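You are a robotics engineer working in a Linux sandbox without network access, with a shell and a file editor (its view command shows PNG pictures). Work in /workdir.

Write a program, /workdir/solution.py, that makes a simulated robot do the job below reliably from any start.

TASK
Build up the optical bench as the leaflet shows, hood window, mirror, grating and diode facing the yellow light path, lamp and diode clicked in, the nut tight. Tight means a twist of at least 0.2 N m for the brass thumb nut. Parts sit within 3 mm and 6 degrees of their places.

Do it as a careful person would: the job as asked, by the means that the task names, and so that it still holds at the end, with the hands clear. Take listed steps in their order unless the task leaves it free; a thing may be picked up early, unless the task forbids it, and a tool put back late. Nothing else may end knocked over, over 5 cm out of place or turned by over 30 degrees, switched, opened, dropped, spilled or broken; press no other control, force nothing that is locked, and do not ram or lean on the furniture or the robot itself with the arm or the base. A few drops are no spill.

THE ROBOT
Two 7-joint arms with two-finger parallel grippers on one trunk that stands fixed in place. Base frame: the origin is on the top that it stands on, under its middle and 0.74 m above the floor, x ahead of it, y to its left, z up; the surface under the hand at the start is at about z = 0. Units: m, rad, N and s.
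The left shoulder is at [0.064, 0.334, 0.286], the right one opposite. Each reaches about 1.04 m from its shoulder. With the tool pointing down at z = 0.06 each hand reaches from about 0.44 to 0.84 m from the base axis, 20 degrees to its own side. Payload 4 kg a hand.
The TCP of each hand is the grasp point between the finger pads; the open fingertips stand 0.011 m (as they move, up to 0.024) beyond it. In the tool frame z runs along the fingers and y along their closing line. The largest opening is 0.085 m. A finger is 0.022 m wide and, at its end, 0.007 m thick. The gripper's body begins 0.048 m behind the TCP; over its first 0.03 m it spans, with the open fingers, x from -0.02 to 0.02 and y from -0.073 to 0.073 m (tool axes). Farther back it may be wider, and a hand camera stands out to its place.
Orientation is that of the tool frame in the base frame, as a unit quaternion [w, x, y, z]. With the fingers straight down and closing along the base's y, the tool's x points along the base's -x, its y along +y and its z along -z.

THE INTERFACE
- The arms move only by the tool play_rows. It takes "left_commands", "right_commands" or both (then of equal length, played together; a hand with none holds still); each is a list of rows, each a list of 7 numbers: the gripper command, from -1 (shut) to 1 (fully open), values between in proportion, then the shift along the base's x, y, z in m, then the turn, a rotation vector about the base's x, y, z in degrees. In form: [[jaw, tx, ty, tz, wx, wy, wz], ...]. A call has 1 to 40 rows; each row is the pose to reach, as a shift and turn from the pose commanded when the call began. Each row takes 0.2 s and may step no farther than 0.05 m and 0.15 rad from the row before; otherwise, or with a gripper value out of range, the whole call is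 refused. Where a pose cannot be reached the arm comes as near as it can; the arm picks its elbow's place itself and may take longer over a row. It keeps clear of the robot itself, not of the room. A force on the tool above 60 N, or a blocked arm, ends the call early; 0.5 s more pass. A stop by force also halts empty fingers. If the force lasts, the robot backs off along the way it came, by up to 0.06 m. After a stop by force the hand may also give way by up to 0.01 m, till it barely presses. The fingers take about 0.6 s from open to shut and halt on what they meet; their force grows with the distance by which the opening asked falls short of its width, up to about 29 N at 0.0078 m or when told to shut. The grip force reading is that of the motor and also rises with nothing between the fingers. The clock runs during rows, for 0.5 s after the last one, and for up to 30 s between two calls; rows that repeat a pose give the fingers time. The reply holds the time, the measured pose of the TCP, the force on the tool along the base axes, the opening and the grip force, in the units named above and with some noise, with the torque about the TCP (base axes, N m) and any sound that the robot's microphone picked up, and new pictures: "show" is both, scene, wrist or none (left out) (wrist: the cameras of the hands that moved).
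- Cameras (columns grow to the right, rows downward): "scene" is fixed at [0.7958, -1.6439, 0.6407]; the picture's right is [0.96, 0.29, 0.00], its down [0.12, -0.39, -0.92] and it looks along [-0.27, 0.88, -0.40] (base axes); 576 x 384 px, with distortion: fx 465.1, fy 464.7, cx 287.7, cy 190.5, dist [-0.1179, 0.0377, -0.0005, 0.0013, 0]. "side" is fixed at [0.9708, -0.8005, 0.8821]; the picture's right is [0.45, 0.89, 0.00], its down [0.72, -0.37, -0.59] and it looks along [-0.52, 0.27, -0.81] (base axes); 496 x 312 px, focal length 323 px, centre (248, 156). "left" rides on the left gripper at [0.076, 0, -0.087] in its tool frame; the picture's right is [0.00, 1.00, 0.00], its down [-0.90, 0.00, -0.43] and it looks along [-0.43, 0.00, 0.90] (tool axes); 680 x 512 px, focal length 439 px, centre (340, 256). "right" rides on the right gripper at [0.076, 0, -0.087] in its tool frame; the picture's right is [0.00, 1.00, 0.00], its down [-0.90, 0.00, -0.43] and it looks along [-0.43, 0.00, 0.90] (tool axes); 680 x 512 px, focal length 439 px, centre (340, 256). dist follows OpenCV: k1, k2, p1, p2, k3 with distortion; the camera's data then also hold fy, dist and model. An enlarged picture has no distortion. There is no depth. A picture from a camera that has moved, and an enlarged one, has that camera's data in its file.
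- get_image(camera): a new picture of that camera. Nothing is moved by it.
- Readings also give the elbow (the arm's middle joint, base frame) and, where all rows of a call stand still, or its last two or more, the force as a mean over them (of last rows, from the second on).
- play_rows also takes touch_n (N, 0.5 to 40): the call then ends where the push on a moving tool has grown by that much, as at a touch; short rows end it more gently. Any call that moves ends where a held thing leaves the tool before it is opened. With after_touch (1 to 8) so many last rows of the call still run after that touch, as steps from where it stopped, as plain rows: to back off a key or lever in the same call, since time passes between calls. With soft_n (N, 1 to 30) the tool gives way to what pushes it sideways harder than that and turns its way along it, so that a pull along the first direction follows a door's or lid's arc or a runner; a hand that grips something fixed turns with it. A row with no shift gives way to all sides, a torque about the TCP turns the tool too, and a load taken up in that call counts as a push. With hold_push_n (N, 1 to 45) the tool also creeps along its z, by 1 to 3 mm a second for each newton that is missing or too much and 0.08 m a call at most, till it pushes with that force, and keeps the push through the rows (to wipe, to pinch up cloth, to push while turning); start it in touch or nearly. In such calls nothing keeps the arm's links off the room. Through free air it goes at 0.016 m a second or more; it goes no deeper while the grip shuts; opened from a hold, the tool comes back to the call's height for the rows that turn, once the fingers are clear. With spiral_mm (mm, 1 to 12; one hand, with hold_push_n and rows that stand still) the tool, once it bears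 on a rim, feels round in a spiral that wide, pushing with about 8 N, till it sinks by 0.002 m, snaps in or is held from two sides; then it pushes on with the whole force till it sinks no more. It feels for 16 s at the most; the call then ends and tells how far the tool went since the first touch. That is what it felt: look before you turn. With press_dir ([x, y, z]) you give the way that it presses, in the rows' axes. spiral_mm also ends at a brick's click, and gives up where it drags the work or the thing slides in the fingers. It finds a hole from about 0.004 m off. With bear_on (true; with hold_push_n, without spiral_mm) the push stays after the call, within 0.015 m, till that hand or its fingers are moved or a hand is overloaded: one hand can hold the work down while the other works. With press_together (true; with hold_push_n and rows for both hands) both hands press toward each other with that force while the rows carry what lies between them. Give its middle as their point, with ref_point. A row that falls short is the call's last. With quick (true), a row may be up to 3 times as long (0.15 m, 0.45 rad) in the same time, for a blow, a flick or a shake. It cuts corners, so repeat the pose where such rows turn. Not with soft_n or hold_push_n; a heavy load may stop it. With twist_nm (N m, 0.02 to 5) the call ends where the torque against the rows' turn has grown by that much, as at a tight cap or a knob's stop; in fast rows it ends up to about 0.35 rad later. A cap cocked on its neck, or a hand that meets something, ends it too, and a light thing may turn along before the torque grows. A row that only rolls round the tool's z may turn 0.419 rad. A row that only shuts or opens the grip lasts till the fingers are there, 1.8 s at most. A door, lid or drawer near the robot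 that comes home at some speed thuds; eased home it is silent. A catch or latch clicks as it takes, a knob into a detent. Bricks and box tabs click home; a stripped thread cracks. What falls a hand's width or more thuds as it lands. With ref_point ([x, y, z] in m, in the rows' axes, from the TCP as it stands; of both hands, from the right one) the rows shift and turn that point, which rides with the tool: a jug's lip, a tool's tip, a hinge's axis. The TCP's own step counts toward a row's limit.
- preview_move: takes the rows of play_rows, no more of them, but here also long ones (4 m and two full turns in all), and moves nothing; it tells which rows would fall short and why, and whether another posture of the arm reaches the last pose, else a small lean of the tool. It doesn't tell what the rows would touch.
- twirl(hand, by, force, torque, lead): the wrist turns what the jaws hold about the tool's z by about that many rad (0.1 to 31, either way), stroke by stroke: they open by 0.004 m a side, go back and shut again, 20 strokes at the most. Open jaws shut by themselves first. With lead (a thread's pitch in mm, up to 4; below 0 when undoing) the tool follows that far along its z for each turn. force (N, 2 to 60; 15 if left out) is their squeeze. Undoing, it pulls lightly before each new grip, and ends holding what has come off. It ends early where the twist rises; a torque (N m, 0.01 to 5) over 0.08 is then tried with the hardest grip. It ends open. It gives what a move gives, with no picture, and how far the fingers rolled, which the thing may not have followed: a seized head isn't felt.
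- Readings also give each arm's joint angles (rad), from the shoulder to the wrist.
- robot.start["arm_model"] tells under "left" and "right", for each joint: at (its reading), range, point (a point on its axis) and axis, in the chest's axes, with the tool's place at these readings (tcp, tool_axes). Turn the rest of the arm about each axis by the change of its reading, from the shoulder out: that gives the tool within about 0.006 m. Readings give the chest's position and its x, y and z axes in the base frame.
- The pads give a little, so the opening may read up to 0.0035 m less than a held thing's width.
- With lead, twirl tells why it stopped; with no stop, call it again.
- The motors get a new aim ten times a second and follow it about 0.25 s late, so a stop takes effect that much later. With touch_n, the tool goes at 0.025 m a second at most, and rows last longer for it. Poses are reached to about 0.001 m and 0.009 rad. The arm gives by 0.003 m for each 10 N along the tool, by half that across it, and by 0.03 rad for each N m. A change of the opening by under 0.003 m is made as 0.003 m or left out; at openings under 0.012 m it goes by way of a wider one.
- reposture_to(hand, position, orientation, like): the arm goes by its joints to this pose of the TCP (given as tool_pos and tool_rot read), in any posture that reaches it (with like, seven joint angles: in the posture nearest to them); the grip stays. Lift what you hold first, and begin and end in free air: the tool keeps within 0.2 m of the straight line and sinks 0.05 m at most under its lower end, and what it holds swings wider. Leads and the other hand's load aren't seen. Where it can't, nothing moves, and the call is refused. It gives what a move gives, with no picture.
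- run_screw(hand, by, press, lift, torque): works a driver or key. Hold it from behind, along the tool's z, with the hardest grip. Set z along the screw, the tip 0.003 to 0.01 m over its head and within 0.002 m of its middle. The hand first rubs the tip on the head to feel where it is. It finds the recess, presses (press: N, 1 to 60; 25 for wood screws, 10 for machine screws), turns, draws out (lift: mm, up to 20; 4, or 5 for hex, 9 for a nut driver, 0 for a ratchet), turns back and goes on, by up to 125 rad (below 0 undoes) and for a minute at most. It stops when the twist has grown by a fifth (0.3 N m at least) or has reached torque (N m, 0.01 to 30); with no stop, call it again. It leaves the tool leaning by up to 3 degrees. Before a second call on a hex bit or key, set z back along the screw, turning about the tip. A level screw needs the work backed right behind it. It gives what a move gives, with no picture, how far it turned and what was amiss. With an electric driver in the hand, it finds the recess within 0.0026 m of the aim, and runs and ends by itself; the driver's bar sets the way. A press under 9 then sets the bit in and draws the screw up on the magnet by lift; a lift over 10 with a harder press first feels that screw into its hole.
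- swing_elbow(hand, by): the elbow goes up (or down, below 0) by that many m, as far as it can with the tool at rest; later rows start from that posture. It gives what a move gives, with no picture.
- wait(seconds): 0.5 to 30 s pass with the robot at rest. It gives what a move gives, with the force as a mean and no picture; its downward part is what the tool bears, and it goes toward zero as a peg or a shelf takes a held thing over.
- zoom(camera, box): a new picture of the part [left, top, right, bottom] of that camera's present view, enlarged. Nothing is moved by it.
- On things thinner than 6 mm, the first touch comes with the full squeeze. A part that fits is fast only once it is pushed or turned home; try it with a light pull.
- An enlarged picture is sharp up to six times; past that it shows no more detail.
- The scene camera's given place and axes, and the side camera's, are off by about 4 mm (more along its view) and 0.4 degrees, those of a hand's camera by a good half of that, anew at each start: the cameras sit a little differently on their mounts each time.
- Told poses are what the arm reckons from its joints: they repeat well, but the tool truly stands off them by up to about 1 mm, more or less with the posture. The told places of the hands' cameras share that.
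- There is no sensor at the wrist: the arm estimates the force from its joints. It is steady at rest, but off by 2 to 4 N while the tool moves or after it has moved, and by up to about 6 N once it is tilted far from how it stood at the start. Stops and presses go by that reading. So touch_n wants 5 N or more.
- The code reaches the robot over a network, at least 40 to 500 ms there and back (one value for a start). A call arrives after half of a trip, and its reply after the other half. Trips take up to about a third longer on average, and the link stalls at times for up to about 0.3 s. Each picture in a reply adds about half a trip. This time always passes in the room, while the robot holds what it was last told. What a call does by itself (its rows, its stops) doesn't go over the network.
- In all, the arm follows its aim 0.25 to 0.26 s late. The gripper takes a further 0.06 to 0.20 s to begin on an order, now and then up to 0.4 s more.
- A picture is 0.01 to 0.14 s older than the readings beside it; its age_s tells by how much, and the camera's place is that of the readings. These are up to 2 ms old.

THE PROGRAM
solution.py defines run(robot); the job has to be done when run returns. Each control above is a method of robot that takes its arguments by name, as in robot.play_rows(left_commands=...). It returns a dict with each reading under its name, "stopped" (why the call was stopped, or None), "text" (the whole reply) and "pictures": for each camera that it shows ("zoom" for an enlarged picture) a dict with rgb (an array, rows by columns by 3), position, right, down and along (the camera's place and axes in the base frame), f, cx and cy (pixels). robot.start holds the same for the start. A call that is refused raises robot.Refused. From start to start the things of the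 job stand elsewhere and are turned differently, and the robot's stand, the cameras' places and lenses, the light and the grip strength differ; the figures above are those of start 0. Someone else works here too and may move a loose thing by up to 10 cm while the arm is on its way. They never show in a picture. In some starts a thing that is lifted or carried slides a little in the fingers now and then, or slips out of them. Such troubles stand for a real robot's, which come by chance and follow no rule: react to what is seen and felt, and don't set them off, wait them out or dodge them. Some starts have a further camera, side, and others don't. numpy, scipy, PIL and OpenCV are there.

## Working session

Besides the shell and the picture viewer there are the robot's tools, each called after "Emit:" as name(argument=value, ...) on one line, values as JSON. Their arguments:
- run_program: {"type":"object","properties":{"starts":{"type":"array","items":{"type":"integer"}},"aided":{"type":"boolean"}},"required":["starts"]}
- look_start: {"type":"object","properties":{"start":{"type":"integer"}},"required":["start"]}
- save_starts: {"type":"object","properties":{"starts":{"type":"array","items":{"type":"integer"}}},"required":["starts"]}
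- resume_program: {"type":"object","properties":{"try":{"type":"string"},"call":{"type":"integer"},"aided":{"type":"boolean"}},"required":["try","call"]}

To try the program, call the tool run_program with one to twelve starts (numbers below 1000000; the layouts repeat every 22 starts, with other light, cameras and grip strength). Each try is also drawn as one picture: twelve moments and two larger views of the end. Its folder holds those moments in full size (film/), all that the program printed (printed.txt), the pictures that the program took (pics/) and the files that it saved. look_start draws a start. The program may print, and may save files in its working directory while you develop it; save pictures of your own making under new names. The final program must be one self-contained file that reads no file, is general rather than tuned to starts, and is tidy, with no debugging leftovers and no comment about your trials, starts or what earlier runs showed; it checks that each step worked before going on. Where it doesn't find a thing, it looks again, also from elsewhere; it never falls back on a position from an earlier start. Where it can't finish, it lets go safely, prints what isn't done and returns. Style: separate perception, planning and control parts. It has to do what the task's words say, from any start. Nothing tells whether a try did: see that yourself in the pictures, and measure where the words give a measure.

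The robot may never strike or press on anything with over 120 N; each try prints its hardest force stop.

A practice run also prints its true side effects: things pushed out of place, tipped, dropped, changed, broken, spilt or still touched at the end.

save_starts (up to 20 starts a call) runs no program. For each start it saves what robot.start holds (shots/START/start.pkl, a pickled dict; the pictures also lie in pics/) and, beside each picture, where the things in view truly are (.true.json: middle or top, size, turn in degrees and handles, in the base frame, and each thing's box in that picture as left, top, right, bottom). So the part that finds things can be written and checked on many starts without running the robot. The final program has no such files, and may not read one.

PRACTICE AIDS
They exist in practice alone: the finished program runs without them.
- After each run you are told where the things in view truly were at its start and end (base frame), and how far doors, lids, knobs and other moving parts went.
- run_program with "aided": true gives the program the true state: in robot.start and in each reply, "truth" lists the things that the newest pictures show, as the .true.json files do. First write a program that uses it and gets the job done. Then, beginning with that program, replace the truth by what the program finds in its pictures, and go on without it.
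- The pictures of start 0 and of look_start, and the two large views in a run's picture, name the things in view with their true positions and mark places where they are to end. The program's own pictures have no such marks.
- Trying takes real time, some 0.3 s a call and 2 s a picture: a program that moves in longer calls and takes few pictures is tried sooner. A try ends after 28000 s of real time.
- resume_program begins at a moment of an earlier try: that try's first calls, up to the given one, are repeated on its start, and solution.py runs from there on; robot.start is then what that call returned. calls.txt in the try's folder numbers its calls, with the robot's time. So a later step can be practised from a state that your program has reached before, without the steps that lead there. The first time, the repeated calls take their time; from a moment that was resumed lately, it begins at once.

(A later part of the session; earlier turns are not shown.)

```bash
cd /workdir; cat dev/src/30_view.py dev/src/32_bench.py
```

```text
# ======================================================================================
# Perception
# ======================================================================================

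class Camera:
    """A hand camera: how it sits on the tool, and what is white to it."""

    MOUNT = pose(np.array([[0, -0.9027, -0.4303], [1, 0, 0], [0, -0.4303, 0.9027]]) / np.hypot(0.9027, 0.4303) ** np.array([0, 1, 1]),
                 (0.0757, 0, -0.087))

    def __init__(self, picture):
        self.f, self.size = picture["f"], np.array(picture["rgb"].shape[1::-1])
        self.error, self.turn, self.shift, self._offsets = np.eye(4), np.eye(3), np.zeros(3), []
        self.white, self.table = np.zeros(3), np.zeros(3)

    @property
    def mount(self):
        return self.MOUNT @ self.error

    def view(self, picture, tool, opening, links):
        """The view of a picture.  Its told pose is finer than the tool's, but stands off it by a fixed amount."""
        told, nominal = told_pose(picture), tool @ self.MOUNT
        self._offsets.append(np.concatenate([pos(nominal) - pos(told), spin_of(rot(nominal) @ rot(told).T)]))
        mean = np.mean(self._offsets[:40], axis=0)
        self.shift, self.turn = mean[:3], spin(mean[3:])
        return View(self, picture, told, [(hand_for(opening).shape, tool), (links, np.eye(4))])

    def balance(self, view, bench):
        """Takes the grey of the bench as neutral, and notes the tone of the table round it."""
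        spots = grid(np.arange(-170, 171, 10), np.arange(-120, 121, 10), [PLATE])
        outside = (np.abs(spots[:, :2]) - (115, 68)).max(1)
        uv, _, shown = view.shows(carry(bench, spots * MM))
        tones = tones_of(sample(view.rgb, uv))
        self.white, self.table = (np.median(tones[shown & where], 0) for where in (outside < -5, outside > 20))
        self.white[2] = self.table[2]

    def pixels(self, tool, points):
        """Where whole pictures from the tool poses would show the points, and whether they would."""
        local = carry(inverse(tool @ self.mount), points)
        uv = self.size / 2 + self.f * local[..., :2] / np.maximum(local[..., 2:], 1e-3)
        return uv, ((uv > 8) & (uv < self.size - 8)).all(-1)


class View:
    """A picture, the pose of its camera (x right, y down, z along) and what hides things in it."""

    def __init__(self, camera, picture, told, robot_parts):
        self.camera, self.told, self.robot_parts = camera, told, robot_parts
        self.rgb, self.f = np.ascontiguousarray(picture["rgb"]), picture["f"]
        self.centre = np.array([picture["cx"], picture["cy"]]) - 0.5

    @property
    def T(self):
        return pose(self.camera.turn @ rot(self.told), pos(self.told) + self.camera.shift) @ self.camera.error

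    def project(self, points):
        """Pixel places and depths of points."""
        T = self.T
        local = (points - pos(T)) @ rot(T)
        depth = np.maximum(local[..., 2], 1e-3)
        return self.centre + self.f * local[..., :2] / depth[..., None], depth

    def rays(self, uv):
        flat = (np.asarray(uv, float) - self.centre) / self.f
        return unit(np.concatenate([flat, np.ones_like(flat[..., :1])], -1)) @ rot(self.T).T

    def past_hand(self):
        """The part of the picture that looks past the fingers and the arm."""
        height, width = self.rgb.shape[:2]
        ways = self.rays(grid(np.arange(1.5, height, 4), np.arange(1.5, width, 4))[:, ::-1])
        hidden = hidden_by(self.robot_parts, pos(self.T) + ways, pos(self.T))
        hidden = cv2.dilate(hidden.reshape(len(range(2, height, 4)), -1).astype(np.uint8), np.ones((3, 3)))
        return cv2.resize(hidden, (width, height), interpolation=cv2.INTER_NEAREST) == 0

    def shows(self, points, others=()):
        """Pixel places and depths of points, and whether the picture shows them."""
        uv, depth = self.project(points)
        height, width = self.rgb.shape[:2]
        shown = ((uv > 3) & (uv < (width - 4, height - 4))).all(-1)
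        doubtful = shown & ~self.past_hand[np.clip(uv[..., 1], 0, height - 1).astype(int), np.clip(uv[..., 0], 0, width - 1).astype(int)]
        shown[doubtful] = ~hidden_by(self.robot_parts, points[doubtful], pos(self.T))
        shown[shown] = ~hidden_by(others, points[shown], pos(self.T))
        return uv, depth, shown

    def labels(self):
        """The index in LABELS of each pixel."""
        smooth = cv2.bilateralFilter(self.rgb, 5, 18, 2)
        red, blue, light = np.moveaxis(tones_of(smooth) - self.camera.white.astype(np.float32), -1, 0)
        table = self.camera.table - self.camera.white
        tinted = np.hypot(red - table[0], blue - table[1]) < 0.055
        if (tinted & (light > -0.7)).mean() > 0.1:
            light = light - np.clip(np.percentile(light[::4, ::4][tinted[::4, ::4]], 60), -0.5, 0.3)
        self.light = light.astype(np.float16)
        rules = {
            "table": tinted & (light > -0.8) & (light < 0.35),
            "red": (red > 0.45) & (blue > -0.5) & (red + blue > 0.2),
            "blue": (red < -0.2) & (blue > 0.2),
            "green": (red < -0.28) & (blue < -0.2) & (blue - 0.5 * red < 0),
            "brass": (blue < -0.52) & (red > -0.2),
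            "floor": (red > 0.06) & (red - blue > 0.15) & (light < -0.45) & (light > -1.3),
            "dark": light < -0.75,
            "copper": (red > 0.12) & (blue < -0.17),
            "tan": (np.abs(red - 0.025) < 0.055) & (blue < -0.092) & (blue > -0.24) & (light < 0.25),
            "grey": np.hypot(red, blue) < 0.2}
        return np.select(list(rules.values()), [np.uint8(LABELS.index(name)) for name in rules], np.uint8(LABELS.index("other")))

    def has(self, *names):
        """A map of the pixels with one of these labels."""
        return np.isin(LABELS, names)[self.labels]

    def labels_at(self, uv):
        height, width = self.labels.shape
        return self.labels[np.clip(uv[..., 1] + 0.5, 0, height - 1).astype(int), np.clip(uv[..., 0] + 0.5, 0, width - 1).astype(int)]

    def outline(self, things):
        """A map that is 1 where things, given as (shape, pose), would show."""
        mask = np.zeros(self.rgb.shape[:2], np.uint8)
        for shape, T in things:
            for solid in shape.solids:
                uv, depth = self.project(carry(T, solid.corners))
                if depth.min() > 0.01:
                    cv2.fillConvexPoly(mask, cv2.convexHull(uv.round().astype(np.int32)), 1)
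        return mask.astype(np.float32)

    def explained(self, known):
        """A map that is 1 where the picture shows the bare table or one of the known things."""
        def near(mask, size):
            return cv2.dilate(mask.astype(np.uint8), np.ones((int(size * self.f / 439) | 1,) * 2)) > 0

        benches, caddies = ([thing for thing in known if thing[0] in kinds] for kinds in ((BENCH,), CADDIES))
        parts = [thing for thing in known if thing[0] not in (BENCH, *CADDIES)] + [(POSTS, T) for _, T in benches]
        edges = self.edge_field(0)
        clear = near(self.outline(parts), 9) | self.has("table") & (edges[..., 0] + edges[..., 2] < 0.5)
        for plates, bare in ((caddies, self.has(*GROUND)),
                             (benches, self.has("table") | self.has("dark", "grey") & (self.light < -0.3))):
            clear |= near(self.outline(plates), 15) & ~near(~near(bare, 9), 9)
        return cv2.medianBlur((clear & self.past_hand).astype(np.uint8), 3)

    @functools.lru_cache(16)
    def edge_field(self, level):
        """The colour structure tensor of the picture shrunk by 2 ** level, in units of a clear edge."""
        image = self.rgb.astype(np.float32)
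        for _ in range(level):
            image = cv2.pyrDown(image)
        image = cv2.GaussianBlur(image, (0, 0), 0.6 if level else 0.8)
        light = cv2.GaussianBlur(image.mean(2), (0, 0), 4) + 60
        gx, gy = (cv2.Scharr(image, cv2.CV_32F, *way) / 32 for way in ((1, 0), (0, 1)))
        field = np.dstack([dot(gx, gx), dot(gx, gy), dot(gy, gy)]) / light[..., None] ** 2
        clear = max(0.03, 4 * np.sqrt(np.percentile(field[::3, ::3, 0] + field[::3, ::3, 2], 35)))
        return (field / clear ** 2).astype(np.float32)


def told_pose(picture):
    return pose(spin(spin_of(np.column_stack([picture[k] for k in ("right", "down", "along")]))), picture["position"])


def fixed_view(picture):
    """The view of a fixed camera, freed of its distortion."""
    K = np.array([[picture["f"], 0, picture["cx"]], [0, picture["f"], picture["cy"]], [0, 0, 1]])
    rgb = cv2.undistort(np.ascontiguousarray(picture["rgb"]), K, np.array(picture.get("dist", [0.0] * 5), float))
    return View(Camera(picture), {**picture, "rgb": rgb}, told_pose(picture), [])


def tones_of(rgb):
    """Logarithms of red over green, of blue over green and of the brightness."""
    logs = np.log(rgb.astype(np.float32) + 4)
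    return np.stack([logs[..., 0] - logs[..., 1], logs[..., 2] - logs[..., 1], logs.max(-1)], -1)


def blurred(image, size):
    return cv2.blur(image.astype(np.float32), (int(size) | 1,) * 2)


def sample(image, uv):
    """An image's values at the places uv, zero outside it."""
    flat = uv.reshape(-1, 2).astype(np.float32)
    padded = np.zeros((len(flat) // 1024 + 1, 1024, 2), np.float32)
    padded.reshape(-1, 2)[:len(flat)] = np.clip(flat, -1e4, 1e4)
    values = cv2.remap(image, padded, None, cv2.INTER_LINEAR)
    return values.reshape((-1,) + image.shape[2:])[:len(flat)].reshape(uv.shape[:-1] + image.shape[2:])


def hidden_by(others, points, eye):
    """Whether points are hidden from the eye by other things, given as (shape, pose)."""
    hidden = np.zeros(points.shape[:-1], bool)
    for shape, T in others:
        local, ways = (points - pos(T)) @ rot(T), unit((eye - points) @ rot(T))
        aside = cross(shape.middle - local, ways)
        near = ~hidden & (dot(aside, aside) < shape.reach ** 2)
        if near.any():
            hidden[near] = shape.hides(local[near], ways[near], np.linalg.norm(eye - points[near], axis=-1))
    return hidden


class Trace:
    """The edges that a shape would show in a view at several poses, and the picture's edges near them."""

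    def __init__(self, shape, T, view, slack, others=(), stride=1):
        pick, camera = slice(None, None, stride), view.T
        tangent, outward = shape.tangent[pick], shape.outward[pick]
        way = unit(carry(inverse(T), pos(camera)[None]) - shape.edge[pick])
        first, second = dot(way, shape.first[pick]), dot(way, shape.second[pick])
        owner, index = np.nonzero((np.maximum(first, second) > 0.1) | shape.is_outline[pick])
        way, crease = way[owner, index], np.minimum(first, second)[owner, index] > 0
        side = unit(cross(tangent[index], way))
        side *= np.where(dot(side, outward[index]) < 0, -1, 1)[:, None]
        local = shape.edge[pick][index] + shape.radius[pick][index, None] * np.where(crease[:, None], outward[index], side)
        points = np.einsum("nij,nj->ni", rot(T)[owner], local) + pos(T)[owner]
        uv, depth, shown = view.shows(points, others)
        shown[shown] = ~shape.hides(local[shown], way[shown])
        owner, index, points, way, crease, uv, depth = (a[shown] for a in (owner, index, points, way, crease, uv, depth))
        plane = cross(points - pos(camera), np.einsum("nij,nj->ni", rot(T)[owner], tangent[index])) @ rot(camera)
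        plane /= np.hypot(plane[:, 0], plane[:, 1])[:, None] + 1e-12
        self.owner, self.index, self.points, self.uv = owner, index * stride, points, uv
        self.normal, self.push, self.pixel = plane[:, :2], plane @ rot(camera).T, depth / view.f
        self.length = stride * (shape.length * shape.weight)[self.index] * np.sqrt(
            np.maximum(1 - dot(way, tangent[index]) ** 2, 0))
        self.blunt = crease & (shape.radius[self.index] > 0.3 * MM)
        self._search(view, slack)

    def _search(self, view, slack):
        """Finds each sample's offset to the picture's edges, and how well they bear it out (0 to 1)."""
        pixel = np.median(self.pixel) if len(self.pixel) else 1.0
        level = int(np.clip(np.round(np.log2(slack / pixel / 1.8)), 0, 3))
        step = self.pixel * 2 ** level
        spread = np.clip(slack / pixel / 2 ** level, 0.7, 5)
        offsets = np.arange(-np.ceil(2.2 * spread) - 1, np.ceil(2.2 * spread) + 2, dtype=np.float32)
        normal = self.normal.astype(np.float32)
        field = sample(view.edge_field(level), (self.uv / 2 ** level).astype(np.float32)[:, None] + offsets[:, None] * normal[:, None])
        nx, ny = normal.T[:, :, None]
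        across = nx * nx * field[..., 0] + 2 * nx * ny * field[..., 1] + ny * ny * field[..., 2]
        strength = np.sqrt(np.maximum(across - 3 * (field[..., 0] + field[..., 2] - across), 0))
        before, here, after = strength[:, :-2], strength[:, 1:-1], strength[:, 2:]
        peak = (here >= before) & (here > after)
        place = offsets[1:-1] + peak * (after - before) / np.maximum(4 * here - 2 * before - 2 * after, 1e-6)
        support = peak * np.maximum(here - 0.2, 0) / (here + 0.6) * np.exp(-0.5 * (place / np.float32(spread)) ** 2)
        self.support, vote = support.max(1), support * support * support
        self.offset = step * (vote * place).sum(1) / (vote.sum(1) + 1e-12)
        self.slack = spread * step

    def trust(self):
        """The weights of the offsets in a least squares fit."""
        return self.length * self.support / (self.support + 0.15) * np.where(self.blunt, 0.3, 1) / self.slack ** 2 / (4 * MM)

    def total(self, values, count):
        """The sums of values over the samples of each of the poses."""
        return sparse.csr_matrix((np.ones(len(self.owner)), (self.owner, np.arange(len(self.owner)))),
                                 (count, len(self.owner))) @ values


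def fit(shape, T, views, slacks, others=(), stride=1, freedom=np.eye(6), prior=None):
    """Moves poses till the shape's edges lie on those of the views, one step for each slack.

    Motions are shifts and turns about the shape's middle.  The columns of freedom are the allowed ones;
    a prior is an expected pose and the information matrix of the motion away from it.
    """
    for slack in slacks:
        centre = carry(T, shape.middle[None])[:, 0]
        H = np.tile(np.diag([1, 1, 1] + [shape.reach ** 2] * 3) * 0.3 / slack ** 2, (len(T), 1, 1))
        pull = np.zeros((len(T), 6))
        for view in views:
            trace = Trace(shape, T, view, slack, others, stride)
            J = np.hstack([trace.push, cross(trace.points - centre[trace.owner], trace.push)])
            weighted = trace.trust()[:, None] * J
            H += trace.total((weighted[:, :, None] * J[:, None]).reshape(-1, 36), len(T)).reshape(-1, 6, 6)
            pull += trace.total(weighted * trace.offset[:, None], len(T))
        if prior:
            expected, information = prior
            H += information
            pull += np.hstack([carry(expected, shape.middle[None]) - centre, spin_of(rot(expected) @ transposed(rot(T)))]) @ information
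        step = np.linalg.solve(freedom.T @ H @ freedom, (pull @ freedom)[..., None])[..., 0] @ freedom.T
        T = shifted(turned(T, step[:, 3:], centre), step[:, :3])
    return T


def edge_support(shape, T, views, slack, others=(), stride=1):
    """For each pose: the length of edge that the views bear out, and the length that they should show."""
    found, due = np.zeros(len(T)), np.zeros(len(T))
    for view in views:
        trace = Trace(shape, T, view, slack, others, stride)
        found += trace.total(trace.length * trace.support, len(T))
        due += trace.total(trace.length, len(T))
    return found, due


def overhead(view, image, cells, shape):
    """An image as seen from straight above on a grid of points, and where the view shows them."""
    uv, _ = view.project(cells)
    shown = sample(view.past_hand.astype(np.uint8), uv) > 0
    return sample(image, uv).reshape(shape + image.shape[2:]), shown.reshape(shape)


def best_rectangles(evidence, size, cell, count):
    """The likeliest places (x, y in cells, yaw) of a rectangle in a map that is 1 on it and -1 off it."""
    reach = int((np.hypot(*size) / 2 + 0.02) / cell)
    offsets = grid(*[np.arange(-reach, reach + 1) * cell] * 2)
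    yaws, scores = np.radians(np.arange(0, 180, 4)), []
    for yaw in yaws:
        outside = (np.abs(offsets @ about(2, yaw)[:2, :2]) - np.array(size) / 2).max(1).reshape(2 * reach + 1, -1)
        template = np.where(outside < 0, np.where(outside > -0.016, 1, 0.4), -1.0 * (outside < 0.016))
        scores.append(cv2.filter2D(evidence.astype(np.float32), -1, template / np.abs(template).sum(),
                                   borderType=cv2.BORDER_CONSTANT))
    score, turn = np.max(scores, 0), np.argmax(scores, 0)
    peaks = np.argwhere(score == ndimage.maximum_filter(score, reach))
    peaks = peaks[np.argsort(-score[tuple(peaks.T)])[:count]]
    return [(i, j, yaws[turn[i, j]]) for i, j in peaks if score[i, j] > 0.3]


FLAT = np.eye(6)[:, [0, 1, 5]]


def fit_flat(shape, places, views):
    """Fits a plate at places (middle, yaw), either way round: the share of its edges that is seen, it, its pose."""
    T = np.array([pose(about(2, yaw + flip), middle * (1, 1, 0)) for middle, yaw in places for flip in (0, np.pi)])
    T = fit(shape, T, views, np.array([5, 4, 3, 2, 1.5, 1]) * MM, freedom=FLAT)
    found, due = edge_support(shape, T, views, 1.2 * MM)
    share = found / (due + 0.3 * shape.length @ shape.weight)
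    return share.max(), shape, T[share.argmax()]


def find_bench(view):
    """The bench's pose if the view shows it: a dark grey plate with the right edges."""
    cell, eye, along = 4 * MM, pos(view.T), view.T[:3, 2]
    middle = eye - along * eye[2] / min(along[2], -0.5)
    steps = np.arange(-0.6, 0.6, cell)
    cells = grid(middle[0] + steps, middle[1] + steps, [PLATE * MM])
    rgb, shown = overhead(view, cv2.medianBlur(view.rgb, 5), cells, (len(steps),) * 2)
    logs = np.log(rgb + 4.0)
    is_plate = (np.ptp(logs, axis=-1) < 0.2) & (rgb.max(-1) < 0.68 * np.percentile(view.rgb.max(-1), 80))
    places = best_rectangles(np.where(is_plate, 1, -1) * shown, (0.23, 0.136), cell, 3)
    if not places:
        return 0.0, None
    return fit_flat(BENCH, [(cells[i * len(steps) + j], yaw) for i, j, yaw in places], [view])[::2]


def calibrate(camera, views, bench, slacks):
    """Finds the bench's pose together with the way that the camera really sits on the tool."""
    prior = np.diag(1 / np.array([1, 1, 1 * MM, 1] + [3 * MM] * 3 + [0.01] * 3) ** 2)
    for slack in slacks:
        state = np.concatenate([[0, 0, bench[2, 3], 0], pos(camera.error), spin_of(rot(camera.error))])
        H, pull = prior.copy(), -prior @ state
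        for view in views:
            trace, eye = Trace(BENCH, bench[None], view, slack), view.T
            J = np.hstack([trace.push, cross(trace.points - pos(bench), trace.push)[:, 2:],
                           -trace.push @ rot(eye), -cross(trace.points - pos(eye), trace.push) @ rot(eye)])
            weighted = 0.2 * trace.trust()[:, None] * J
            H, pull = H + weighted.T @ J, pull + weighted.T @ trace.offset
        step = np.linalg.solve(H, pull)
        bench = shifted(turned(bench, step[3] * Z, pos(bench)), step[:3])
        camera.error = camera.error @ pose(spin(step[7:]), step[4:7])
    for view in views:
        vars(view).pop("past_hand", None)
    return bench
```

```bash
cd /workdir; cat dev/src/34_search.py dev/src/36_space.py dev/src/38_scene.py
```

```text
def find_caddies(views, centre):
    """The caddies that the views show near a place, as (shape, pose)."""
    cell, steps = 4 * MM, np.arange(-0.6, 0.6, 4 * MM)
    cells = grid(centre[0] + steps, centre[1] + steps, [8 * MM])
    votes, seen = np.zeros((2, len(steps), len(steps)))
    for view in views:
        tone, shown = overhead(view, np.float32(view.has("tan")) - view.has("table"), cells, votes.shape)
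        votes, seen = votes + tone * shown, seen + np.abs(tone) * shown
    places = best_rectangles(votes / (seen + 0.5), (0.17, 0.13), cell, 3)
    found = []
    for i, j, yaw in places:
        place = np.array([centre[0] + steps[i], centre[1] + steps[j], 0])
        share, shape, T = max((fit_flat(shape, [(place, yaw)], best_views(views, place, 0.1)) for shape in CADDIES),
                              key=lambda result: result[0])
        if share > 0.3:
            found.append((shape, T))
    return found


def best_views(views, place, reach, count=4):
    """Sharp views from different sides that show the place, with some bare ground round it."""
    ring = place + reach * np.vstack([heading(np.arange(24) * np.pi / 12) * r for r in (0.7, 1.1, 1.5)])
    worth = np.zeros(len(views))
    for k, view in enumerate(views):
        uv, depth, shown = view.shows(np.vstack([place, ring]))
        bare = np.isin(view.labels_at(uv[shown]), [LABELS.index(name) for name in GROUND])
        if shown[0]:
            worth[k] = min(bare.mean() + 0.02, 0.4) * np.sqrt(shown.mean() * min(view.f / depth[0], 2500))
    ways, chosen = unit([pos(view.T) - place for view in views]), []
    floor = 0.12 * worth.max(initial=0)
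    while len(chosen) < count and worth.max(initial=0) > floor:
        chosen.append(worth.argmax())
        worth *= np.minimum(1, 0.3 + 1.5 * np.linalg.norm(ways - ways[chosen[-1]], axis=1))
        worth[chosen[-1]] = 0
    return [views[k] for k in chosen]


def likely_places(labels, views, centre, span, known):
    """Places near a centre where the views agree on a small unknown thing with these labels, the likeliest first."""
    steps = np.arange(-span, span, 6 * MM)
    cells = grid(centre[0] + steps, centre[1] + steps, np.array([8, 16, 24, 34, 46, 64]) * MM)
    votes, seen = np.zeros((2, len(cells)))
    for view in views:
        uv, scale = view.project(cells)[0], MM * view.f / view.project(centre)[1]
        explained = view.explained(known)
        openness = np.clip(2.5 * blurred(explained, 90 * scale) - 0.5, 0, 1) * view.past_hand
        votes += sample(openness * blurred(view.has(*labels) * (1 - explained) - 0.4 * view.has(*GROUND), 14 * scale), uv)
        seen += sample(np.maximum(openness, np.float32(0.3) * view.past_hand), uv)
    score = ndimage.gaussian_filter(np.maximum(votes / (seen + 1), 0).reshape(len(steps), len(steps), -1), 0.8)
    peaks = np.flatnonzero((score == ndimage.maximum_filter(score, (5, 5, 9))) & (score > 0.05))
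    return cells[peaks[np.argsort(-score.ravel()[peaks])]]


def colour_match(shape, T, views, others=(), samples=None):
    """How well the views' labels go with the shape at each pose; 1 if they all do.

    With a number of samples it is a quick guess, which takes no account of what is hidden.
    """
    pick = shape.order[:samples or 500]
    points, normals, areas = shape.points[pick], shape.normals[pick], shape.areas[pick]
    world, total = carry(T, points), np.zeros(len(T))
    for view in views:
        way = unit(carry(inverse(T), pos(view.T)[None]) - shape.middle)[:, 0]
        facing = way @ normals.T
        owner, index = np.nonzero(facing > 0)
        if samples:
            uv, shown = view.project(world[owner, index])[0], True
        else:
            uv, _, shown = view.shows(world[owner, index], others)
            shown[shown] = ~shape.hides(points[index[shown]], way[owner[shown]])
        colours = shape.colours[pick][index]
        reflected = 2 * facing[owner, index] * (rot(T)[:, 2] @ normals.T)[owner, index] - dot(rot(T)[:, 2], way)[owner]
        colours[(colours == COLOURS.index("metal")) & (reflected < 0)] = COLOURS.index("mirroring")
        agreement = AGREEMENT[colours, view.labels_at(uv)]
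        total += np.bincount(owner, shown * agreement * areas[index] * facing[owner, index], len(T))
    return total / (len(views) * areas.sum() / 4)


def merit(shape, T, views, others=(), slack=0.8 * MM):
    """How well the views bear out the shape at each pose, by its edges and by its colours."""
    found, due = edge_support(shape, T, views, slack, others)
    usual = 0.4 * len(views) * shape.length @ shape.weight
    return 1.5 * (found - 0.15 * due) / (0.5 * due + 0.5 * usual) + 0.5 * colour_match(shape, T, views, others)


def lowest(shape, T):
    return (rot(T)[..., 2, :] @ shape.corners.T).min(-1) + T[..., 2, 3]


def distinct(part, T, count, angle):
    """The first few of the poses that differ from each other by more than an angle or a few millimetres."""
    centres, kept = carry(T, part.shape.middle[None])[:, 0], []
    for k in range(len(T)):
        turns = angle_between(rot(T[kept])[:, None], rot(T[k] @ part.twins)).min(1)
        if not ((turns < angle) & (np.linalg.norm(centres[kept] - centres[k], axis=1) < angle * 0.02)).any():
            kept.append(k)
            if len(kept) == count:
                break
    return T[kept]


FLIPS = pose(Rotation.create_group("O").as_matrix())


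def turned_over(part, T):
    """The poses that a part could be mistaken for: quarter turns about its own middle or axis."""
    spins = pose(about(2, np.arange(12) * np.pi / 6)) if part is HOOD else FLIPS[:0]
    middle = part.shape.middle * (Z if part is HOOD else 1)
    turns = np.concatenate([FLIPS, spins, spins @ pose(about(0, np.pi))])
    return T @ pose(t=middle) @ turns @ pose(t=-middle)


def laid_flat(shape, T):
    """The poses turned so that their most upright axis is upright, standing on the table and on a caddy."""
    up = rot(T)[np.arange(len(T)), :, np.abs(rot(T)[:, 2]).argmax(1)]
    up = up * np.sign(up[:, 2:])
    T = turned(T, unit(cross(up, Z)) * np.arccos(np.minimum(up[:, 2:], 1)), carry(T, shape.middle[None])[:, 0])
    return np.concatenate([shifted(T, (level - lowest(shape, T))[:, None] * Z) for level in (0, 8 * MM)])


def is_flat(shape, T):
    """Whether poses are such as laid_flat gives."""
    return (np.abs(rot(T)[..., 2, :]).max(-1) > 1 - 1e-9) & (np.abs(np.abs(lowest(shape, T) - 4 * MM) - 4 * MM) < 1e-6)


def jittered(shape, T, size, rng):
    """The poses moved at random by about so much."""
    centres = carry(T, shape.middle[None])[:, 0]
    return shifted(turned(T, rng.normal(0, 0.6 * size / shape.reach, centres.shape), centres), rng.normal(0, 0.7 * size, centres.shape))


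def refine(part, T, views, others=(), slacks=(2.5, 1.5, 1)):
    """Fits the poses to the views; returns them and their merits, the best first.  Lying flat counts a little."""
    shape, slacks = part.shape, np.array(slacks) * MM
    T = fit(shape, T, views, slacks, others)
    flat = laid_flat(shape, T)
    flat = flat[np.abs(carry(flat, shape.corners) - np.tile(carry(T, shape.corners), (2, 1, 1))).max((1, 2)) < 6 * MM]
    if len(flat):
        T = np.concatenate([fit(shape, distinct(part, flat, 12, 0.1), views, slacks[1:], others, freedom=FLAT), T])
    worth = merit(shape, T, views, others, slacks[-1]) + 0.04 * is_flat(shape, T) - 40 * np.maximum(-lowest(shape, T) - 1.5 * MM, 0)
    order = np.argsort(-worth)
    return T[order], worth[order]


def guesses(part, place, views, level):
    """Poses near a place, on ground of about this level, whose colours go with the views, found by random climbing."""
    shape, rng, count = part.shape, np.random.default_rng(1), 120 if part.is_round else 500
    R = Rotation.random(count, rng).as_matrix()
    R[::2] = about(2, rng.uniform(0, 2 * np.pi, count // 2)) @ rot(FLIPS[rng.integers(24, size=count // 2)])
    T = pose(R, place + rng.normal(0, 8 * MM, (count, 3)) - R @ shape.middle)
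    T = shifted(T, (level + rng.uniform(0, 10 * MM, count) - lowest(shape, T))[:, None] * Z)
    worth = np.full(count, -np.inf)
    for size in np.geomspace(8 * MM, 1.5 * MM, 15):
        trial = jittered(shape, T, size, rng)
        low = lowest(shape, trial)
        gain = colour_match(shape, trial, views, samples=110) - 25 * (np.maximum(-low, 0) + np.maximum(low - level - 0.012, 0))
        T[gain > worth], worth = trial[gain > worth], np.maximum(gain, worth)
    return distinct(part, T[np.argsort(-worth)], 14 if part.is_round else 36, 0.35)


def search(part, T, views, others):
    """The poses of a part that the views bear out best, and their merits, starting from rough poses."""
    shape, rng = part.shape, np.random.default_rng(2)
    T, worth = refine(part, fit(shape, T, views, np.array([4, 3]) * MM, stride=2), views)
    if worth[0] < 0.45 * part.enough:
        return T, worth
    T, _ = refine(part, distinct(part, np.concatenate([T[:3], turned_over(part, T[0])]), 50, 0.15), views)
    T = distinct(part, T, 4, 0.15)
    T, _ = refine(part, np.concatenate([T, jittered(shape, T[[0, 0, 1 % len(T)] * 7], 4 * MM, rng)]), views)
    return refine(part, distinct(part, T, 5, 0.15), views, others, (1.5, 1, 0.8))


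def overflow(part, T, views, known):
    """The share of a thin band round the part's outline that has its labels too, and is no known thing."""
    shares = []
    for view in views:
        scale = MM * view.f / view.project(pos(T))[1]
        away = cv2.distanceTransform(np.uint8(1 - view.outline([(part.shape, T)])), cv2.DIST_L2, 3) / scale
        band = (away > 3) & (away < 8) & view.past_hand
        shares.append((view.has(*part.labels) & (view.explained(known) == 0))[band].sum() / (band.sum() + 1))
    return np.median(shares)


class Relief:
    """The heights of whatever else stands round the bench: the space that no view has seen through."""

    CELL, SPAN, TOP = 8 * MM, 0.7, 0.288

    def __init__(self, centre):
        steps = np.arange(-self.SPAN, self.SPAN, self.CELL)
        self.axes = (centre[0] + steps, centre[1] + steps, np.arange(self.CELL / 2, self.TOP, self.CELL))
        self.solid = np.ones([len(axis) for axis in self.axes], bool)
        self.on_table, self.on_floor = np.zeros((2,) + self.solid.shape[:2], bool)
        self.origin = np.array([axis[0] for axis in self.axes])

    def carve(self, view, known):
        """Clears the space through which a view sees the bare table, the floor or a known thing."""
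        clear = view.explained(known)
        room = cv2.distanceTransform(np.pad(clear, 1), cv2.DIST_L2, 3)[1:-1, 1:-1]
        index = np.nonzero(self.solid)
        uv, depth = view.project(self.origin + self.CELL * np.column_stack(index))
        self.solid[index] = sample(room, uv) < 0.55 * self.CELL * view.f / depth
        uv = view.project(grid(*self.axes[:2], [0.0]))[0].reshape(self.on_table.shape + (2,))
        floor, ground = (sample(blurred(view.has(*names) & view.past_hand, 17), uv) for names in (("floor",), ("floor", *GROUND)))
        self.on_floor |= (floor > 0.15) & (ground > 0.7)
        self.on_table |= sample(blurred(view.has("table") * clear, 5), uv) > 0.95
        for stale in ("table", "heights", "field", "walls"):
            vars(self).pop(stale, None)

    def table(self):
        """How far each cell lies inside the outline of the table top."""
        top = np.zeros(self.on_table.shape, np.uint8)
        cells = np.argwhere(ndimage.binary_opening(self.on_table, iterations=3))
        if len(cells):
            cv2.fillConvexPoly(top, cv2.convexHull(cells[:, ::-1].astype(np.int32)), 1)
        return self.CELL * ndimage.distance_transform_edt(top)

    def heights(self):
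        """The tops of the uncleared columns that stand on the table; small holes in them are bridged."""
        heights = self.CELL * (self.solid[..., 0] & ~(self.on_floor & (self.table < 0.03)))
        for k in range(1, self.solid.shape[2]):
            heights[self.solid[..., k] & (heights >= max(k - 3, 1) * self.CELL - MM)] = (k + 1) * self.CELL
        return heights * (ndimage.binary_opening(heights > 0, np.ones((3, 3))) | (heights > 0.035))

    def field(self):
        levels = np.arange(self.CELL / 2, self.TOP + 0.1, self.CELL)
        gaps = ndimage.distance_transform_edt(levels > self.heights[..., None])
        return Field((gaps - 0.7) * self.CELL, self.origin, self.CELL)

    def walls(self):
        """How far each cell lies from the distant unseen ground, on which something of any height may stand."""
        offsets = grid(*self.axes[:2]) - self.origin[:2] - self.SPAN
        far = (np.hypot(*offsets.T) > 0.56) & (np.hypot(*grid(*self.axes[:2]).T) > 0.6)
        unseen = ndimage.binary_opening(self.heights > self.TOP - MM, iterations=5, border_value=1)
        return self.CELL * ndimage.distance_transform_edt(~(far.reshape(unseen.shape) & unseen))

    @property
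    def bulky(self):
        """The cells under things that are larger than any part."""
        bulky = ndimage.binary_opening(self.heights > 0, np.ones((3, 3)), 4)
        return ndimage.binary_dilation(bulky, np.ones((3, 3)), 3, self.heights > 0)

    def under(self, places, cells):
        """The values of a map of the cells under places."""
        index = np.clip((places[..., :2] - self.origin[:2]) / self.CELL + 0.5, 0, len(cells) - 1).astype(int)
        return cells[index[..., 0], index[..., 1]]


def information(R, shifts, turns):
    """The information matrix of a motion with these spreads along and about the axes R."""
    axes = np.kron(np.eye(2), R)
    return axes @ np.diag(1 / np.array([*shifts, *turns]) ** 2) @ axes.T


def settle_depth(T, expected, place, eye, loose):
    """Moves a pose along the line of sight, of which one view tells little.

    The spot that is expected at a place is taken to be there, or to have moved along the loose ones of the base axes.
    """
    ray, slip = unit(place - eye), carry(T @ inverse(expected), place[None])[0] - place
    weights = ray / (0.5 * MM + 2 * np.linalg.norm(cross(slip, ray)) * loose) ** 2
    return shifted(T, -ray * (weights @ slip) / (weights @ ray + 1 / (4 * MM) ** 2))


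CLOSE = np.array([3, 2, 1.3, 0.8, 0.5, 0.4]) * MM


class Scene:
    """What is known of the things on the table."""

    def __init__(self, centre):
        self.bench, self.caddies, self.relief = None, [], Relief(centre)
        self.poses, self.lost, self.unsure = {}, {}, set()

    def things(self, but=None):
        """The known things as (shape, pose)."""
        bench = [] if self.bench is None else [(BENCH, self.bench)]
        return bench + self.caddies + [(part.shape, T) for part, T in self.poses.items() if part is not but]

    def middle(self, part):
        return carry(self.poses[part], part.shape.middle[None])[0]

    def is_over_bench(self, place):
        return (np.abs(carry(inverse(self.bench), place[None])[0, :2]) < (0.115, 0.068)).all()

    def misfit(self, part):
        """The shift of a part's middle from its seat, in the seat's frame, and the angle by which it is turned."""
        T = inverse(self.bench @ part.seat) @ self.poses[part]
        angle = np.arccos(np.clip(T[2, 2], -1, 1)) if part.is_round else angle_between(rot(T), rot(part.twins)).min()
        return carry(T, part.shape.middle[None])[0] - part.shape.middle, angle

    def is_seated(self, part):
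        if part not in self.poses:
            return False
        shift, angle = self.misfit(part)
        return np.linalg.norm(shift) < 2.2 * MM and angle < np.radians(4)

    def is_started(self, part):
        """Whether a part stands in or on its seat, if not all the way down."""
        if part not in self.poses:
            return False
        shift, angle = self.misfit(part)
        return np.hypot(*shift[:2]) < 4 * MM and abs(shift[2]) < part.entry - 2.5 * MM and angle < np.radians(12)

    def find(self, part, views, centre, span):
        """Looks for a part in the views, within a span of the centre; tells whether it is found."""
        self.poses.pop(part, None)
        known, best = self.things(), part.enough
        places = likely_places(part.labels, views, centre, span, known)
        places = places[np.argsort(np.arange(len(places)) + 8 * self.relief.under(places, self.relief.bulky))]
        for place in places[:16]:
            chosen = best_views(views, place, 0.04)
            if len(chosen) < 2:
                continue
            T, worth = search(part, guesses(part, place, chosen, PLATE * MM * self.is_over_bench(place)), chosen, known)
            credit = worth[0] - overflow(part, T[0], chosen, known) if worth[0] > best else 0
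            if credit > best:
                best, self.poses[part] = credit, T[0]
            if best > 1.4 * part.enough:
                break
        self.unsure.discard(part)
        if part in self.poses and part in (MIRROR, GRATING) and self.poses[part][2, 0] < -0.7:
            self.unsure.add(part)
        return part in self.poses

    def follow(self, part, views):
        """Fits a part anew in close views; tells whether it is still about where it was."""
        known, rng, expected = self.things(but=part), np.random.default_rng(3), self.poses[part]
        starts = np.concatenate([expected[None], jittered(part.shape, np.tile(expected, (11, 1, 1)), 2 * MM, rng)])
        prior = expected, information(np.eye(3), [2.5 * MM] * 3, [0.12] * 3)
        T = fit(part.shape, starts, views, CLOSE[:4], known, prior=prior)
        T, worth = refine(part, distinct(part, T, 8, 0.03), views, known, (0.8, 0.6, 0.5))
        if len(views) == 1 and not is_flat(part.shape, T[0]):
            T[0] = settle_depth(T[0], expected, self.middle(part), pos(views[0].T), X + Y)
        if worth[0] > 0.8 * part.enough:
            self.poses[part] = T[0]
        return worth[0] > 0.8 * part.enough

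    def review(self, part, views):
        """Fits a part anew in views from several sides, also other ways round; it is lost if they don't show it."""
        T, worth = search(part, self.poses[part][None], views, self.things(but=part))
        if worth[0] > 0.8 * part.enough:
            self.poses[part] = T[0]
        else:
            self.lose(part, self.middle(part))

    def lose(self, part, place):
        """Notes that a part is only known to be somewhere round a place."""
        self.poses.pop(part, None)
        self.lost[part] = np.array([place[0], place[1], 0.015])

    def follow_held(self, part, tool, grip, view):
        """The tool's pose in the frame of the part that it holds; None if the view doesn't show it there."""
        shape, expected, known = part.shape, tool @ inverse(grip), self.things(but=part)
        pivot = pos(tool) + 0.016 * rot(tool)[:, 2]
        moves = grid([0, -0.15, 0.15, -0.35, 0.35], [0, -4 * MM, 4 * MM], [0, -4 * MM, 4 * MM])
        starts = shifted(turned(expected, moves[:, :1] * rot(tool)[:, 1], pivot), moves[:, 1:] @ rot(tool)[:, ::2].T)
        prior = expected, information(rot(tool), (4 * MM, 0.4 * MM, 4 * MM), (0.03, 0.25, 0.05))
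        free = fit(shape, distinct(part, fit(shape, starts, [view], CLOSE[:3], known, 2, prior=prior), 20, 0.03),
                   [view], CLOSE[2:], known, prior=prior)
        T = np.concatenate([fit(shape, starts[:9], [view], CLOSE, known, freedom=np.eye(6)[:, :3], prior=prior), free])
        worth = merit(shape, T, [view], known, 0.5 * MM) * np.where(np.arange(len(T)) < 9, 1.1, 1)
        worth -= 3 * np.linalg.norm(carry(T, shape.corners) - carry(expected, shape.corners), axis=-1).mean(1)
        if worth.max() < 0.5 * part.enough:
            return None
        return inverse(settle_depth(T[worth.argmax()], expected, pivot, pos(view.T), Z)) @ tool

    def follow_bench(self, views):
        """Fits the bench anew in close views; tells whether it is still about where it was."""
        others = [(part.shape, T) for part, T in self.poses.items()]
        prior = self.bench, information(np.eye(3), (3 * MM, 3 * MM, 0.5 * MM), (1, 1, 0.02))
        starts = shifted(self.bench, grid([0, -3 * MM, 3 * MM], [0, -3 * MM, 3 * MM], [0]))
        T = fit(BENCH, starts, views, CLOSE[1:], others, freedom=np.eye(6)[:, [0, 1, 2, 5]], prior=prior)
        found, due = edge_support(BENCH, T, views, 0.5 * MM, others)
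        share = found / (due + 0.02)
        if share.max() > 0.3:
            self.move_bench(T[share.argmax()])
        return share.max() > 0.3

    def move_bench(self, T):
        for part in self.poses:
            if self.is_over_bench(self.middle(part)):
                self.poses[part] = T @ inverse(self.bench) @ self.poses[part]
        self.bench = T

    def gaps(self, centres, radii, but=None, table=True):
        """How far balls stand off the table and off all that stands on it."""
        shape, centres = centres.shape[:-1], centres.reshape(-1, 3)
        radii = np.broadcast_to(radii, shape).ravel()
        gaps = np.minimum(centres[:, 2] if table else 1.0, self.relief.under(centres, self.relief.walls))
        near = np.flatnonzero(centres[:, 2] < Relief.TOP + 0.1)
        gaps[near] = np.minimum(gaps[near], self.relief.field.at(centres[near]))
        low = np.flatnonzero(centres[:, 2] - radii < 0.12)
        for thing, T in self.things(but):
            offsets = centres[low] - carry(T, thing.middle[None])
            near = low[dot(offsets, offsets) < (thing.reach + radii[low] + 0.03) ** 2]
            gaps[near] = np.minimum(gaps[near], thing.field.at((centres[near] - pos(T)) @ rot(T)))
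        return (gaps - radii).reshape(shape)
```

```bash
cd /workdir; cat dev/src/40_limb.py dev/src/42_grasp.py
```

```text
# ======================================================================================
# Planning
# ======================================================================================

class Limb:
    """The geometry of one arm; the left one is the mirror image of the right one."""

    LOW = np.array([-3.054, -2.199, -3.054, 0.035, -3.054, -2.042, -3.054])
    HIGH = np.array([3.054, 2.199, 3.054, 2.53, 3.054, 2.042, 3.054])
    AXES = ((2, 1), (1, 1), (2, -1), (1, 1), (2, -1), (1, 1), (2, -1))
    LINKS = np.array([[0.06, -0.33, 0.2858], [0, -0.0054, 0], [0, -0.0064, 0.2104], [0, 0.0064, 0.2104],
                      [0, 0.0064, 0.2084], [0, 0.0002, 0.1059], [0, 0.0002, 0.1675]])
    UPPER, FORE, FLANGE, WRIST = 0.4208, 0.3143, 0.142, 0.3095
    LEVERS = np.array([0.7, 0.7, 0.5, 0.55, 0.25, 0.3, 0.2])
    SWIVELS = np.radians([-54, -36, -18, 0, 18, 36, 54])

    def __init__(self, side):
        self.mirror = np.array([1.0, 1.0 if side == "right" else -1.0, 1.0])
        self.shoulder = self.LINKS[0] * self.mirror

    def chain(self, q):
        """The joints' places and axes, and the tool's pose."""
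        R, place = np.eye(3), np.zeros(np.shape(q)[:-1] + (3,))
        places, axes = [], []
        for k, (link, (axis, sign)) in enumerate(zip(self.LINKS, self.AXES)):
            place = place + R @ link
            R = R @ about(axis, sign * q[..., k])
            places.append(place * self.mirror)
            axes.append(sign * R[..., axis] * self.mirror * self.mirror[1])
        tool = pose(R * (-1, -1, 1) * np.outer(self.mirror, self.mirror), (place + self.FLANGE * R[..., 2]) * self.mirror)
        return np.stack(places, -2), np.stack(axes, -2), tool

    def tool(self, q):
        return self.chain(q)[2]

    def balls(self, q):
        """Balls that cover the upper arm and the forearm: centres, radii."""
        places = self.chain(q)[0]
        shoulder, elbow, wrist = places[..., 0:1, :], places[..., 3:4, :], places[..., 5:6, :]
        upper, fore = np.linspace(0, 1, 7)[:, None], np.linspace(0, 1, 6)[1:, None]
        return (np.concatenate([shoulder + upper * (elbow - shoulder), elbow + fore * (wrist - elbow)], -2),
                np.array([0.07] + [0.06] * 5 + [0.07] + [0.052] * 5))

    def links(self, q):
        """The column, the upper arm and the forearm, as a shape that hides things."""
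        shoulder, elbow, wrist = self.chain(q)[0][[0, 3, 5]]
        shape = Shape()
        for a, b in ((shoulder * (1, 1, 0), shoulder + 0.04 * Z), (shoulder, elbow), (elbow, wrist)):
            shape.solids.append(Solid(frame(*(a + b) / 2 / MM, unit(b - a)), (0.056, 0.056, np.linalg.norm(b - a) / 2), True))
        return shape

    def postures(self, T):
        """Joint angles that nearly reach the tool poses, for several places of the elbow."""
        R = rot(T) * np.outer(self.mirror, self.mirror)
        wrist = pos(T) * self.mirror - self.WRIST * R[..., 2] - self.LINKS[0]
        span, way = np.linalg.norm(wrist, axis=-1), unit(wrist)
        bend = np.arccos(np.clip((span ** 2 - self.UPPER ** 2 - self.FORE ** 2) / (2 * self.UPPER * self.FORE), -1, 1))
        ahead = (self.UPPER ** 2 - self.FORE ** 2 + span ** 2) / (2 * span)
        aside = unit(cross(Z, way))
        out = (np.cos(self.SWIVELS)[:, None] * cross(way, aside)[..., None, :]
               + np.sin(self.SWIVELS)[:, None] * aside[..., None, :])
        elbow = (ahead[..., None] * way)[..., None, :] + np.sqrt(np.maximum(self.UPPER ** 2 - ahead ** 2, 0))[..., None, None] * out
        upper, fore = unit(elbow), wrist[..., None, :] - elbow
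        q1, q2 = np.arctan2(upper[..., 1], upper[..., 0]), np.arccos(np.clip(upper[..., 2], -1, 1))
        base = about(2, q1) @ about(1, q2)
        fore = np.einsum("...ji,...j->...i", base, fore)
        q3, q4 = -np.arctan2(fore[..., 1], fore[..., 0]), np.broadcast_to(bend[..., None], q1.shape)
        W = transposed(base @ about(2, -q3) @ about(1, q4)) @ (R * (-1, -1, 1))[..., None, :, :]
        back = np.cos(q3) < 0
        q1, q2, q3 = q1 - back * np.pi * np.sign(q1), np.where(back, -q2, q2), q3 - back * np.pi * np.sign(q3)
        return np.stack([q1, q2, q3, q4, -np.arctan2(W[..., 1, 2], W[..., 0, 2]), np.arccos(np.clip(W[..., 2, 2], -1, 1)),
                         -np.arctan2(W[..., 2, 1], -W[..., 2, 0])], -1)

    def room(self, q):
        """How far postures keep off the joints' limits and off singular postures, beyond a margin."""
        room = np.minimum(q - self.LOW, self.HIGH - q) - (0.1, 0.1, 0.15, 0.03, 0.15, 0.05, 0.1)
        return np.minimum(room.min(-1), np.minimum(q[..., 3] - 0.3, q[..., 5] - 0.15))

    def strain(self, q):
        """How awkward postures are."""
        room = self.room(q)
        return np.where(room > 0.04, 8 * np.maximum(0.29 - room, 0) ** 2, np.inf)

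    def between(self, a, b):
        """Postures on the joints' straight way, at which the hand lies no more than 2 cm apart."""
        return np.linspace(a, b, int(np.abs(b - a) @ self.LEVERS / 0.02) + 3)

    def track(self, q, T):
        """The postures with which the arm would follow rows of tool poses (rows along the first axis), and its misses."""
        path, misses = [], []
        for goal in T:
            for _ in range(3):
                places, axes, tool = self.chain(q)
                J = np.concatenate([cross(axes, pos(tool)[..., None, :] - places), 0.3 * axes], -1)
                miss = np.concatenate([pos(goal) - pos(tool), 0.15 * cross(transposed(rot(tool)), transposed(rot(goal))).sum(-2)], -1)
                step = (J @ np.linalg.solve(transposed(J) @ J + 2e-4 * np.eye(6), miss[..., None]))[..., 0]
                q = np.clip(q + np.clip(step, -0.3, 0.3), self.LOW + 0.03, self.HIGH - 0.03)
            path.append(q)
            misses.append(np.linalg.norm(miss, axis=-1))
        return np.array(path), np.array(misses)


DOWN = np.diag([-1.0, 1.0, -1.0])
SPARE, HOVER, LIFT = 9 * MM, 70 * MM, 45 * MM
STEEPEST = np.radians(77)


def tilt_of(T):
    """How far tools lean from pointing straight down."""
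    return np.arccos(np.clip(-T[..., 2, 2], -1, 1))


def drawn_back(T, distance):
    """The tool poses drawn back along their fingers."""
    return shifted(T, -np.asarray(distance)[..., None] * rot(T)[..., 2])


def hand_balls(T, openings):
    """Balls that cover the hand at the tool poses and openings: centres, and radii with a margin."""
    sizes, index = np.unique(np.broadcast_to(np.round(np.minimum(openings, Hand.WIDEST) / MM), T.shape[:-2]), return_inverse=True)
    hands = [hand_at(size) for size in sizes] or [hand_at(0)]
    centres = np.array([hand.centres for hand in hands])[index.reshape(T.shape[:-2])]
    return carry(T, centres), hands[0].radii + np.where(hands[0].radii < 6 * MM, 0.5 * MM, 2 * MM)


def mass_centre(shape):
    cells = grid(*[np.arange(a + MM, b, 1.9 * MM) for a, b in zip(shape.corners.min(0), shape.corners.max(0))])
    return cells[shape.distance(cells) < 0].mean(0)


def pad_contacts(shape, R, tips):
    """Where pads with the axes R and their tips at these places (x, z) close on a shape.

    Gives the places of the two faces along y, the middle of the contact and how poor the hold is.
    """
    local, facing = shape.points @ R, shape.normals @ R[:, 1]
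    flat = local[:, ::2]
    beyond = np.maximum(np.abs(flat[:, 0] - tips[:, :1]) - Hand.PAD_HALF, flat[:, 1] - tips[:, 1:])
    delicate = np.isin(shape.colours, [COLOURS.index(name) for name in ("glass", "rainbow", "copper")])
    faces, middles, poor = [], [], 0
    for side in (1, -1):
        face = np.where(beyond < 2 * MM, side * local[:, 1], -1).max(1)
        touch = shape.areas * ((beyond < -1.2 * MM) & (tips[:, 1:] - flat[:, 1] < Hand.PAD_LENGTH - 3 * MM)
                               & (side * facing > 0.95) & (side * local[:, 1] > face[:, None] - 0.4 * MM))
        area = touch.sum(1) + 1e-12
        middle = touch @ flat / area[:, None]
        spread = np.sqrt(np.maximum(touch @ dot(flat, flat) / area - dot(middle, middle), 1e-9))
        poor = poor + np.where((area > 8 * MM * MM) & (spread > 1.3 * MM),
                               1.3 * MM / spread + 9 * MM * MM / area + 2.5 * (touch @ delicate > 0), np.inf)
        faces.append(side * face)
        middles.append(middle)
    return faces, np.mean(middles, 0), np.where(np.linalg.norm(middles[0] - middles[1], axis=1) < 3.5 * MM, poor, np.inf)


def lean_cost(T, weight):
    tilt = tilt_of(T)
    return np.where(tilt < STEEPEST, weight * (tilt / np.radians(45)) ** 2 + 6 * np.maximum(tilt - 1.05, 0), np.inf)


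def gap_cost(gaps, least):
    return np.where(gaps > least, np.clip(1 - gaps / (3 * MM), 0, None) ** 2, np.inf)


def table_gaps(T, openings):
    centres, radii = hand_balls(T, openings)
    return (centres[..., 2] - radii).min(-1)


def bare_costs(T, widths, least):
    """The cost of gripping at the tool poses over a bare table."""
    return lean_cost(T, 0.6) + gap_cost(table_gaps(T, widths), least)


class Grasps:
    """The ways to hold a part.

    T:      the tool's poses in the part's frame
    width:  the widths between the pads
    cost:   how poor the holds are
    bare:   for each of the part's rests, what it costs to have the hand there
    """

    def __init__(self, part):
        centre, found = mass_centre(part.shape), []
        for shape, axis, step in part.holds:
            angles = [0] if part.is_round and axis[2] else np.arange(0, 360, 15 if part is HOOD else 7.5)
            ways = spin(np.multiply.outer(np.radians(angles), axis)) @ (X if abs(axis[2]) > 0.01 else Z)
            found += [self._from_way(part, shape, centre, np.column_stack([cross(axis, way), axis, way]), step) for way in ways]
        T, width, cost, bare = map(np.concatenate, zip(*filter(None, found)))
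        good = cost < cost.min() + 6
        self.T, self.width, self.cost, self.bare = T[good], width[good], cost[good], bare[good].T

    @staticmethod
    def _from_way(part, shape, centre, R, step):
        """The best grasps on a shape within a part, with the tool's axes R."""
        across = np.linspace(-1, 1, 2 * round(6 / step) + 1) * (14 * MM if part is HOOD else 10 * MM)
        extent = shape.corners @ R[:, 2]
        depths = np.arange(extent.min() + 4 * MM, min(extent.min() + 0.044, extent.max() + 0.012), step * MM)
        tips = grid((centre if shape is part.shape else shape.middle) @ R[:, 0] + across, depths)
        (right, left), middle, poor = pad_contacts(shape, R, tips)
        cost = poor + np.linalg.norm(middle - (centre @ R)[::2], axis=1) / 0.06 + np.abs(middle[:, 0] - tips[:, 0]) / 0.05
        k = np.argsort(cost)[:np.isfinite(cost).sum()].repeat(2)
        if not len(k):
            return None
        width, is_flipped = right[k] - left[k], np.arange(len(k)) % 2
        places = np.column_stack([tips[k, 0], (right[k] + left[k]) / 2, tips[k, 1] - [hand_for(w).tip for w in width]])
        T = pose(R * np.array([[1, 1, 1], [-1, -1, 1]])[is_flipped, None], places @ R.T)
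        bare = bare_costs(part.rests[:, None] @ T, width, 0.8 * MM).T
        hands = [hand_balls(T, width + spare) for spare in (4 * MM, SPARE)]
        free = np.flatnonzero(np.all([(part.shape.field.at(centres) > radii).all(1) for centres, radii in hands], 0))
        kinds = np.column_stack([np.round(tips[k] / (5 * MM)), is_flipped, np.isfinite(bare), bare < 1.2])
        keep = free[np.unique(kinds[free], axis=0, return_index=True)[1]]
        return T[keep], width[keep], cost[k[keep]] + 0.4 * (width[keep] < 8 * MM), bare[keep]


@functools.lru_cache(2)
def grasps_of(part):
    return Grasps(part)
```

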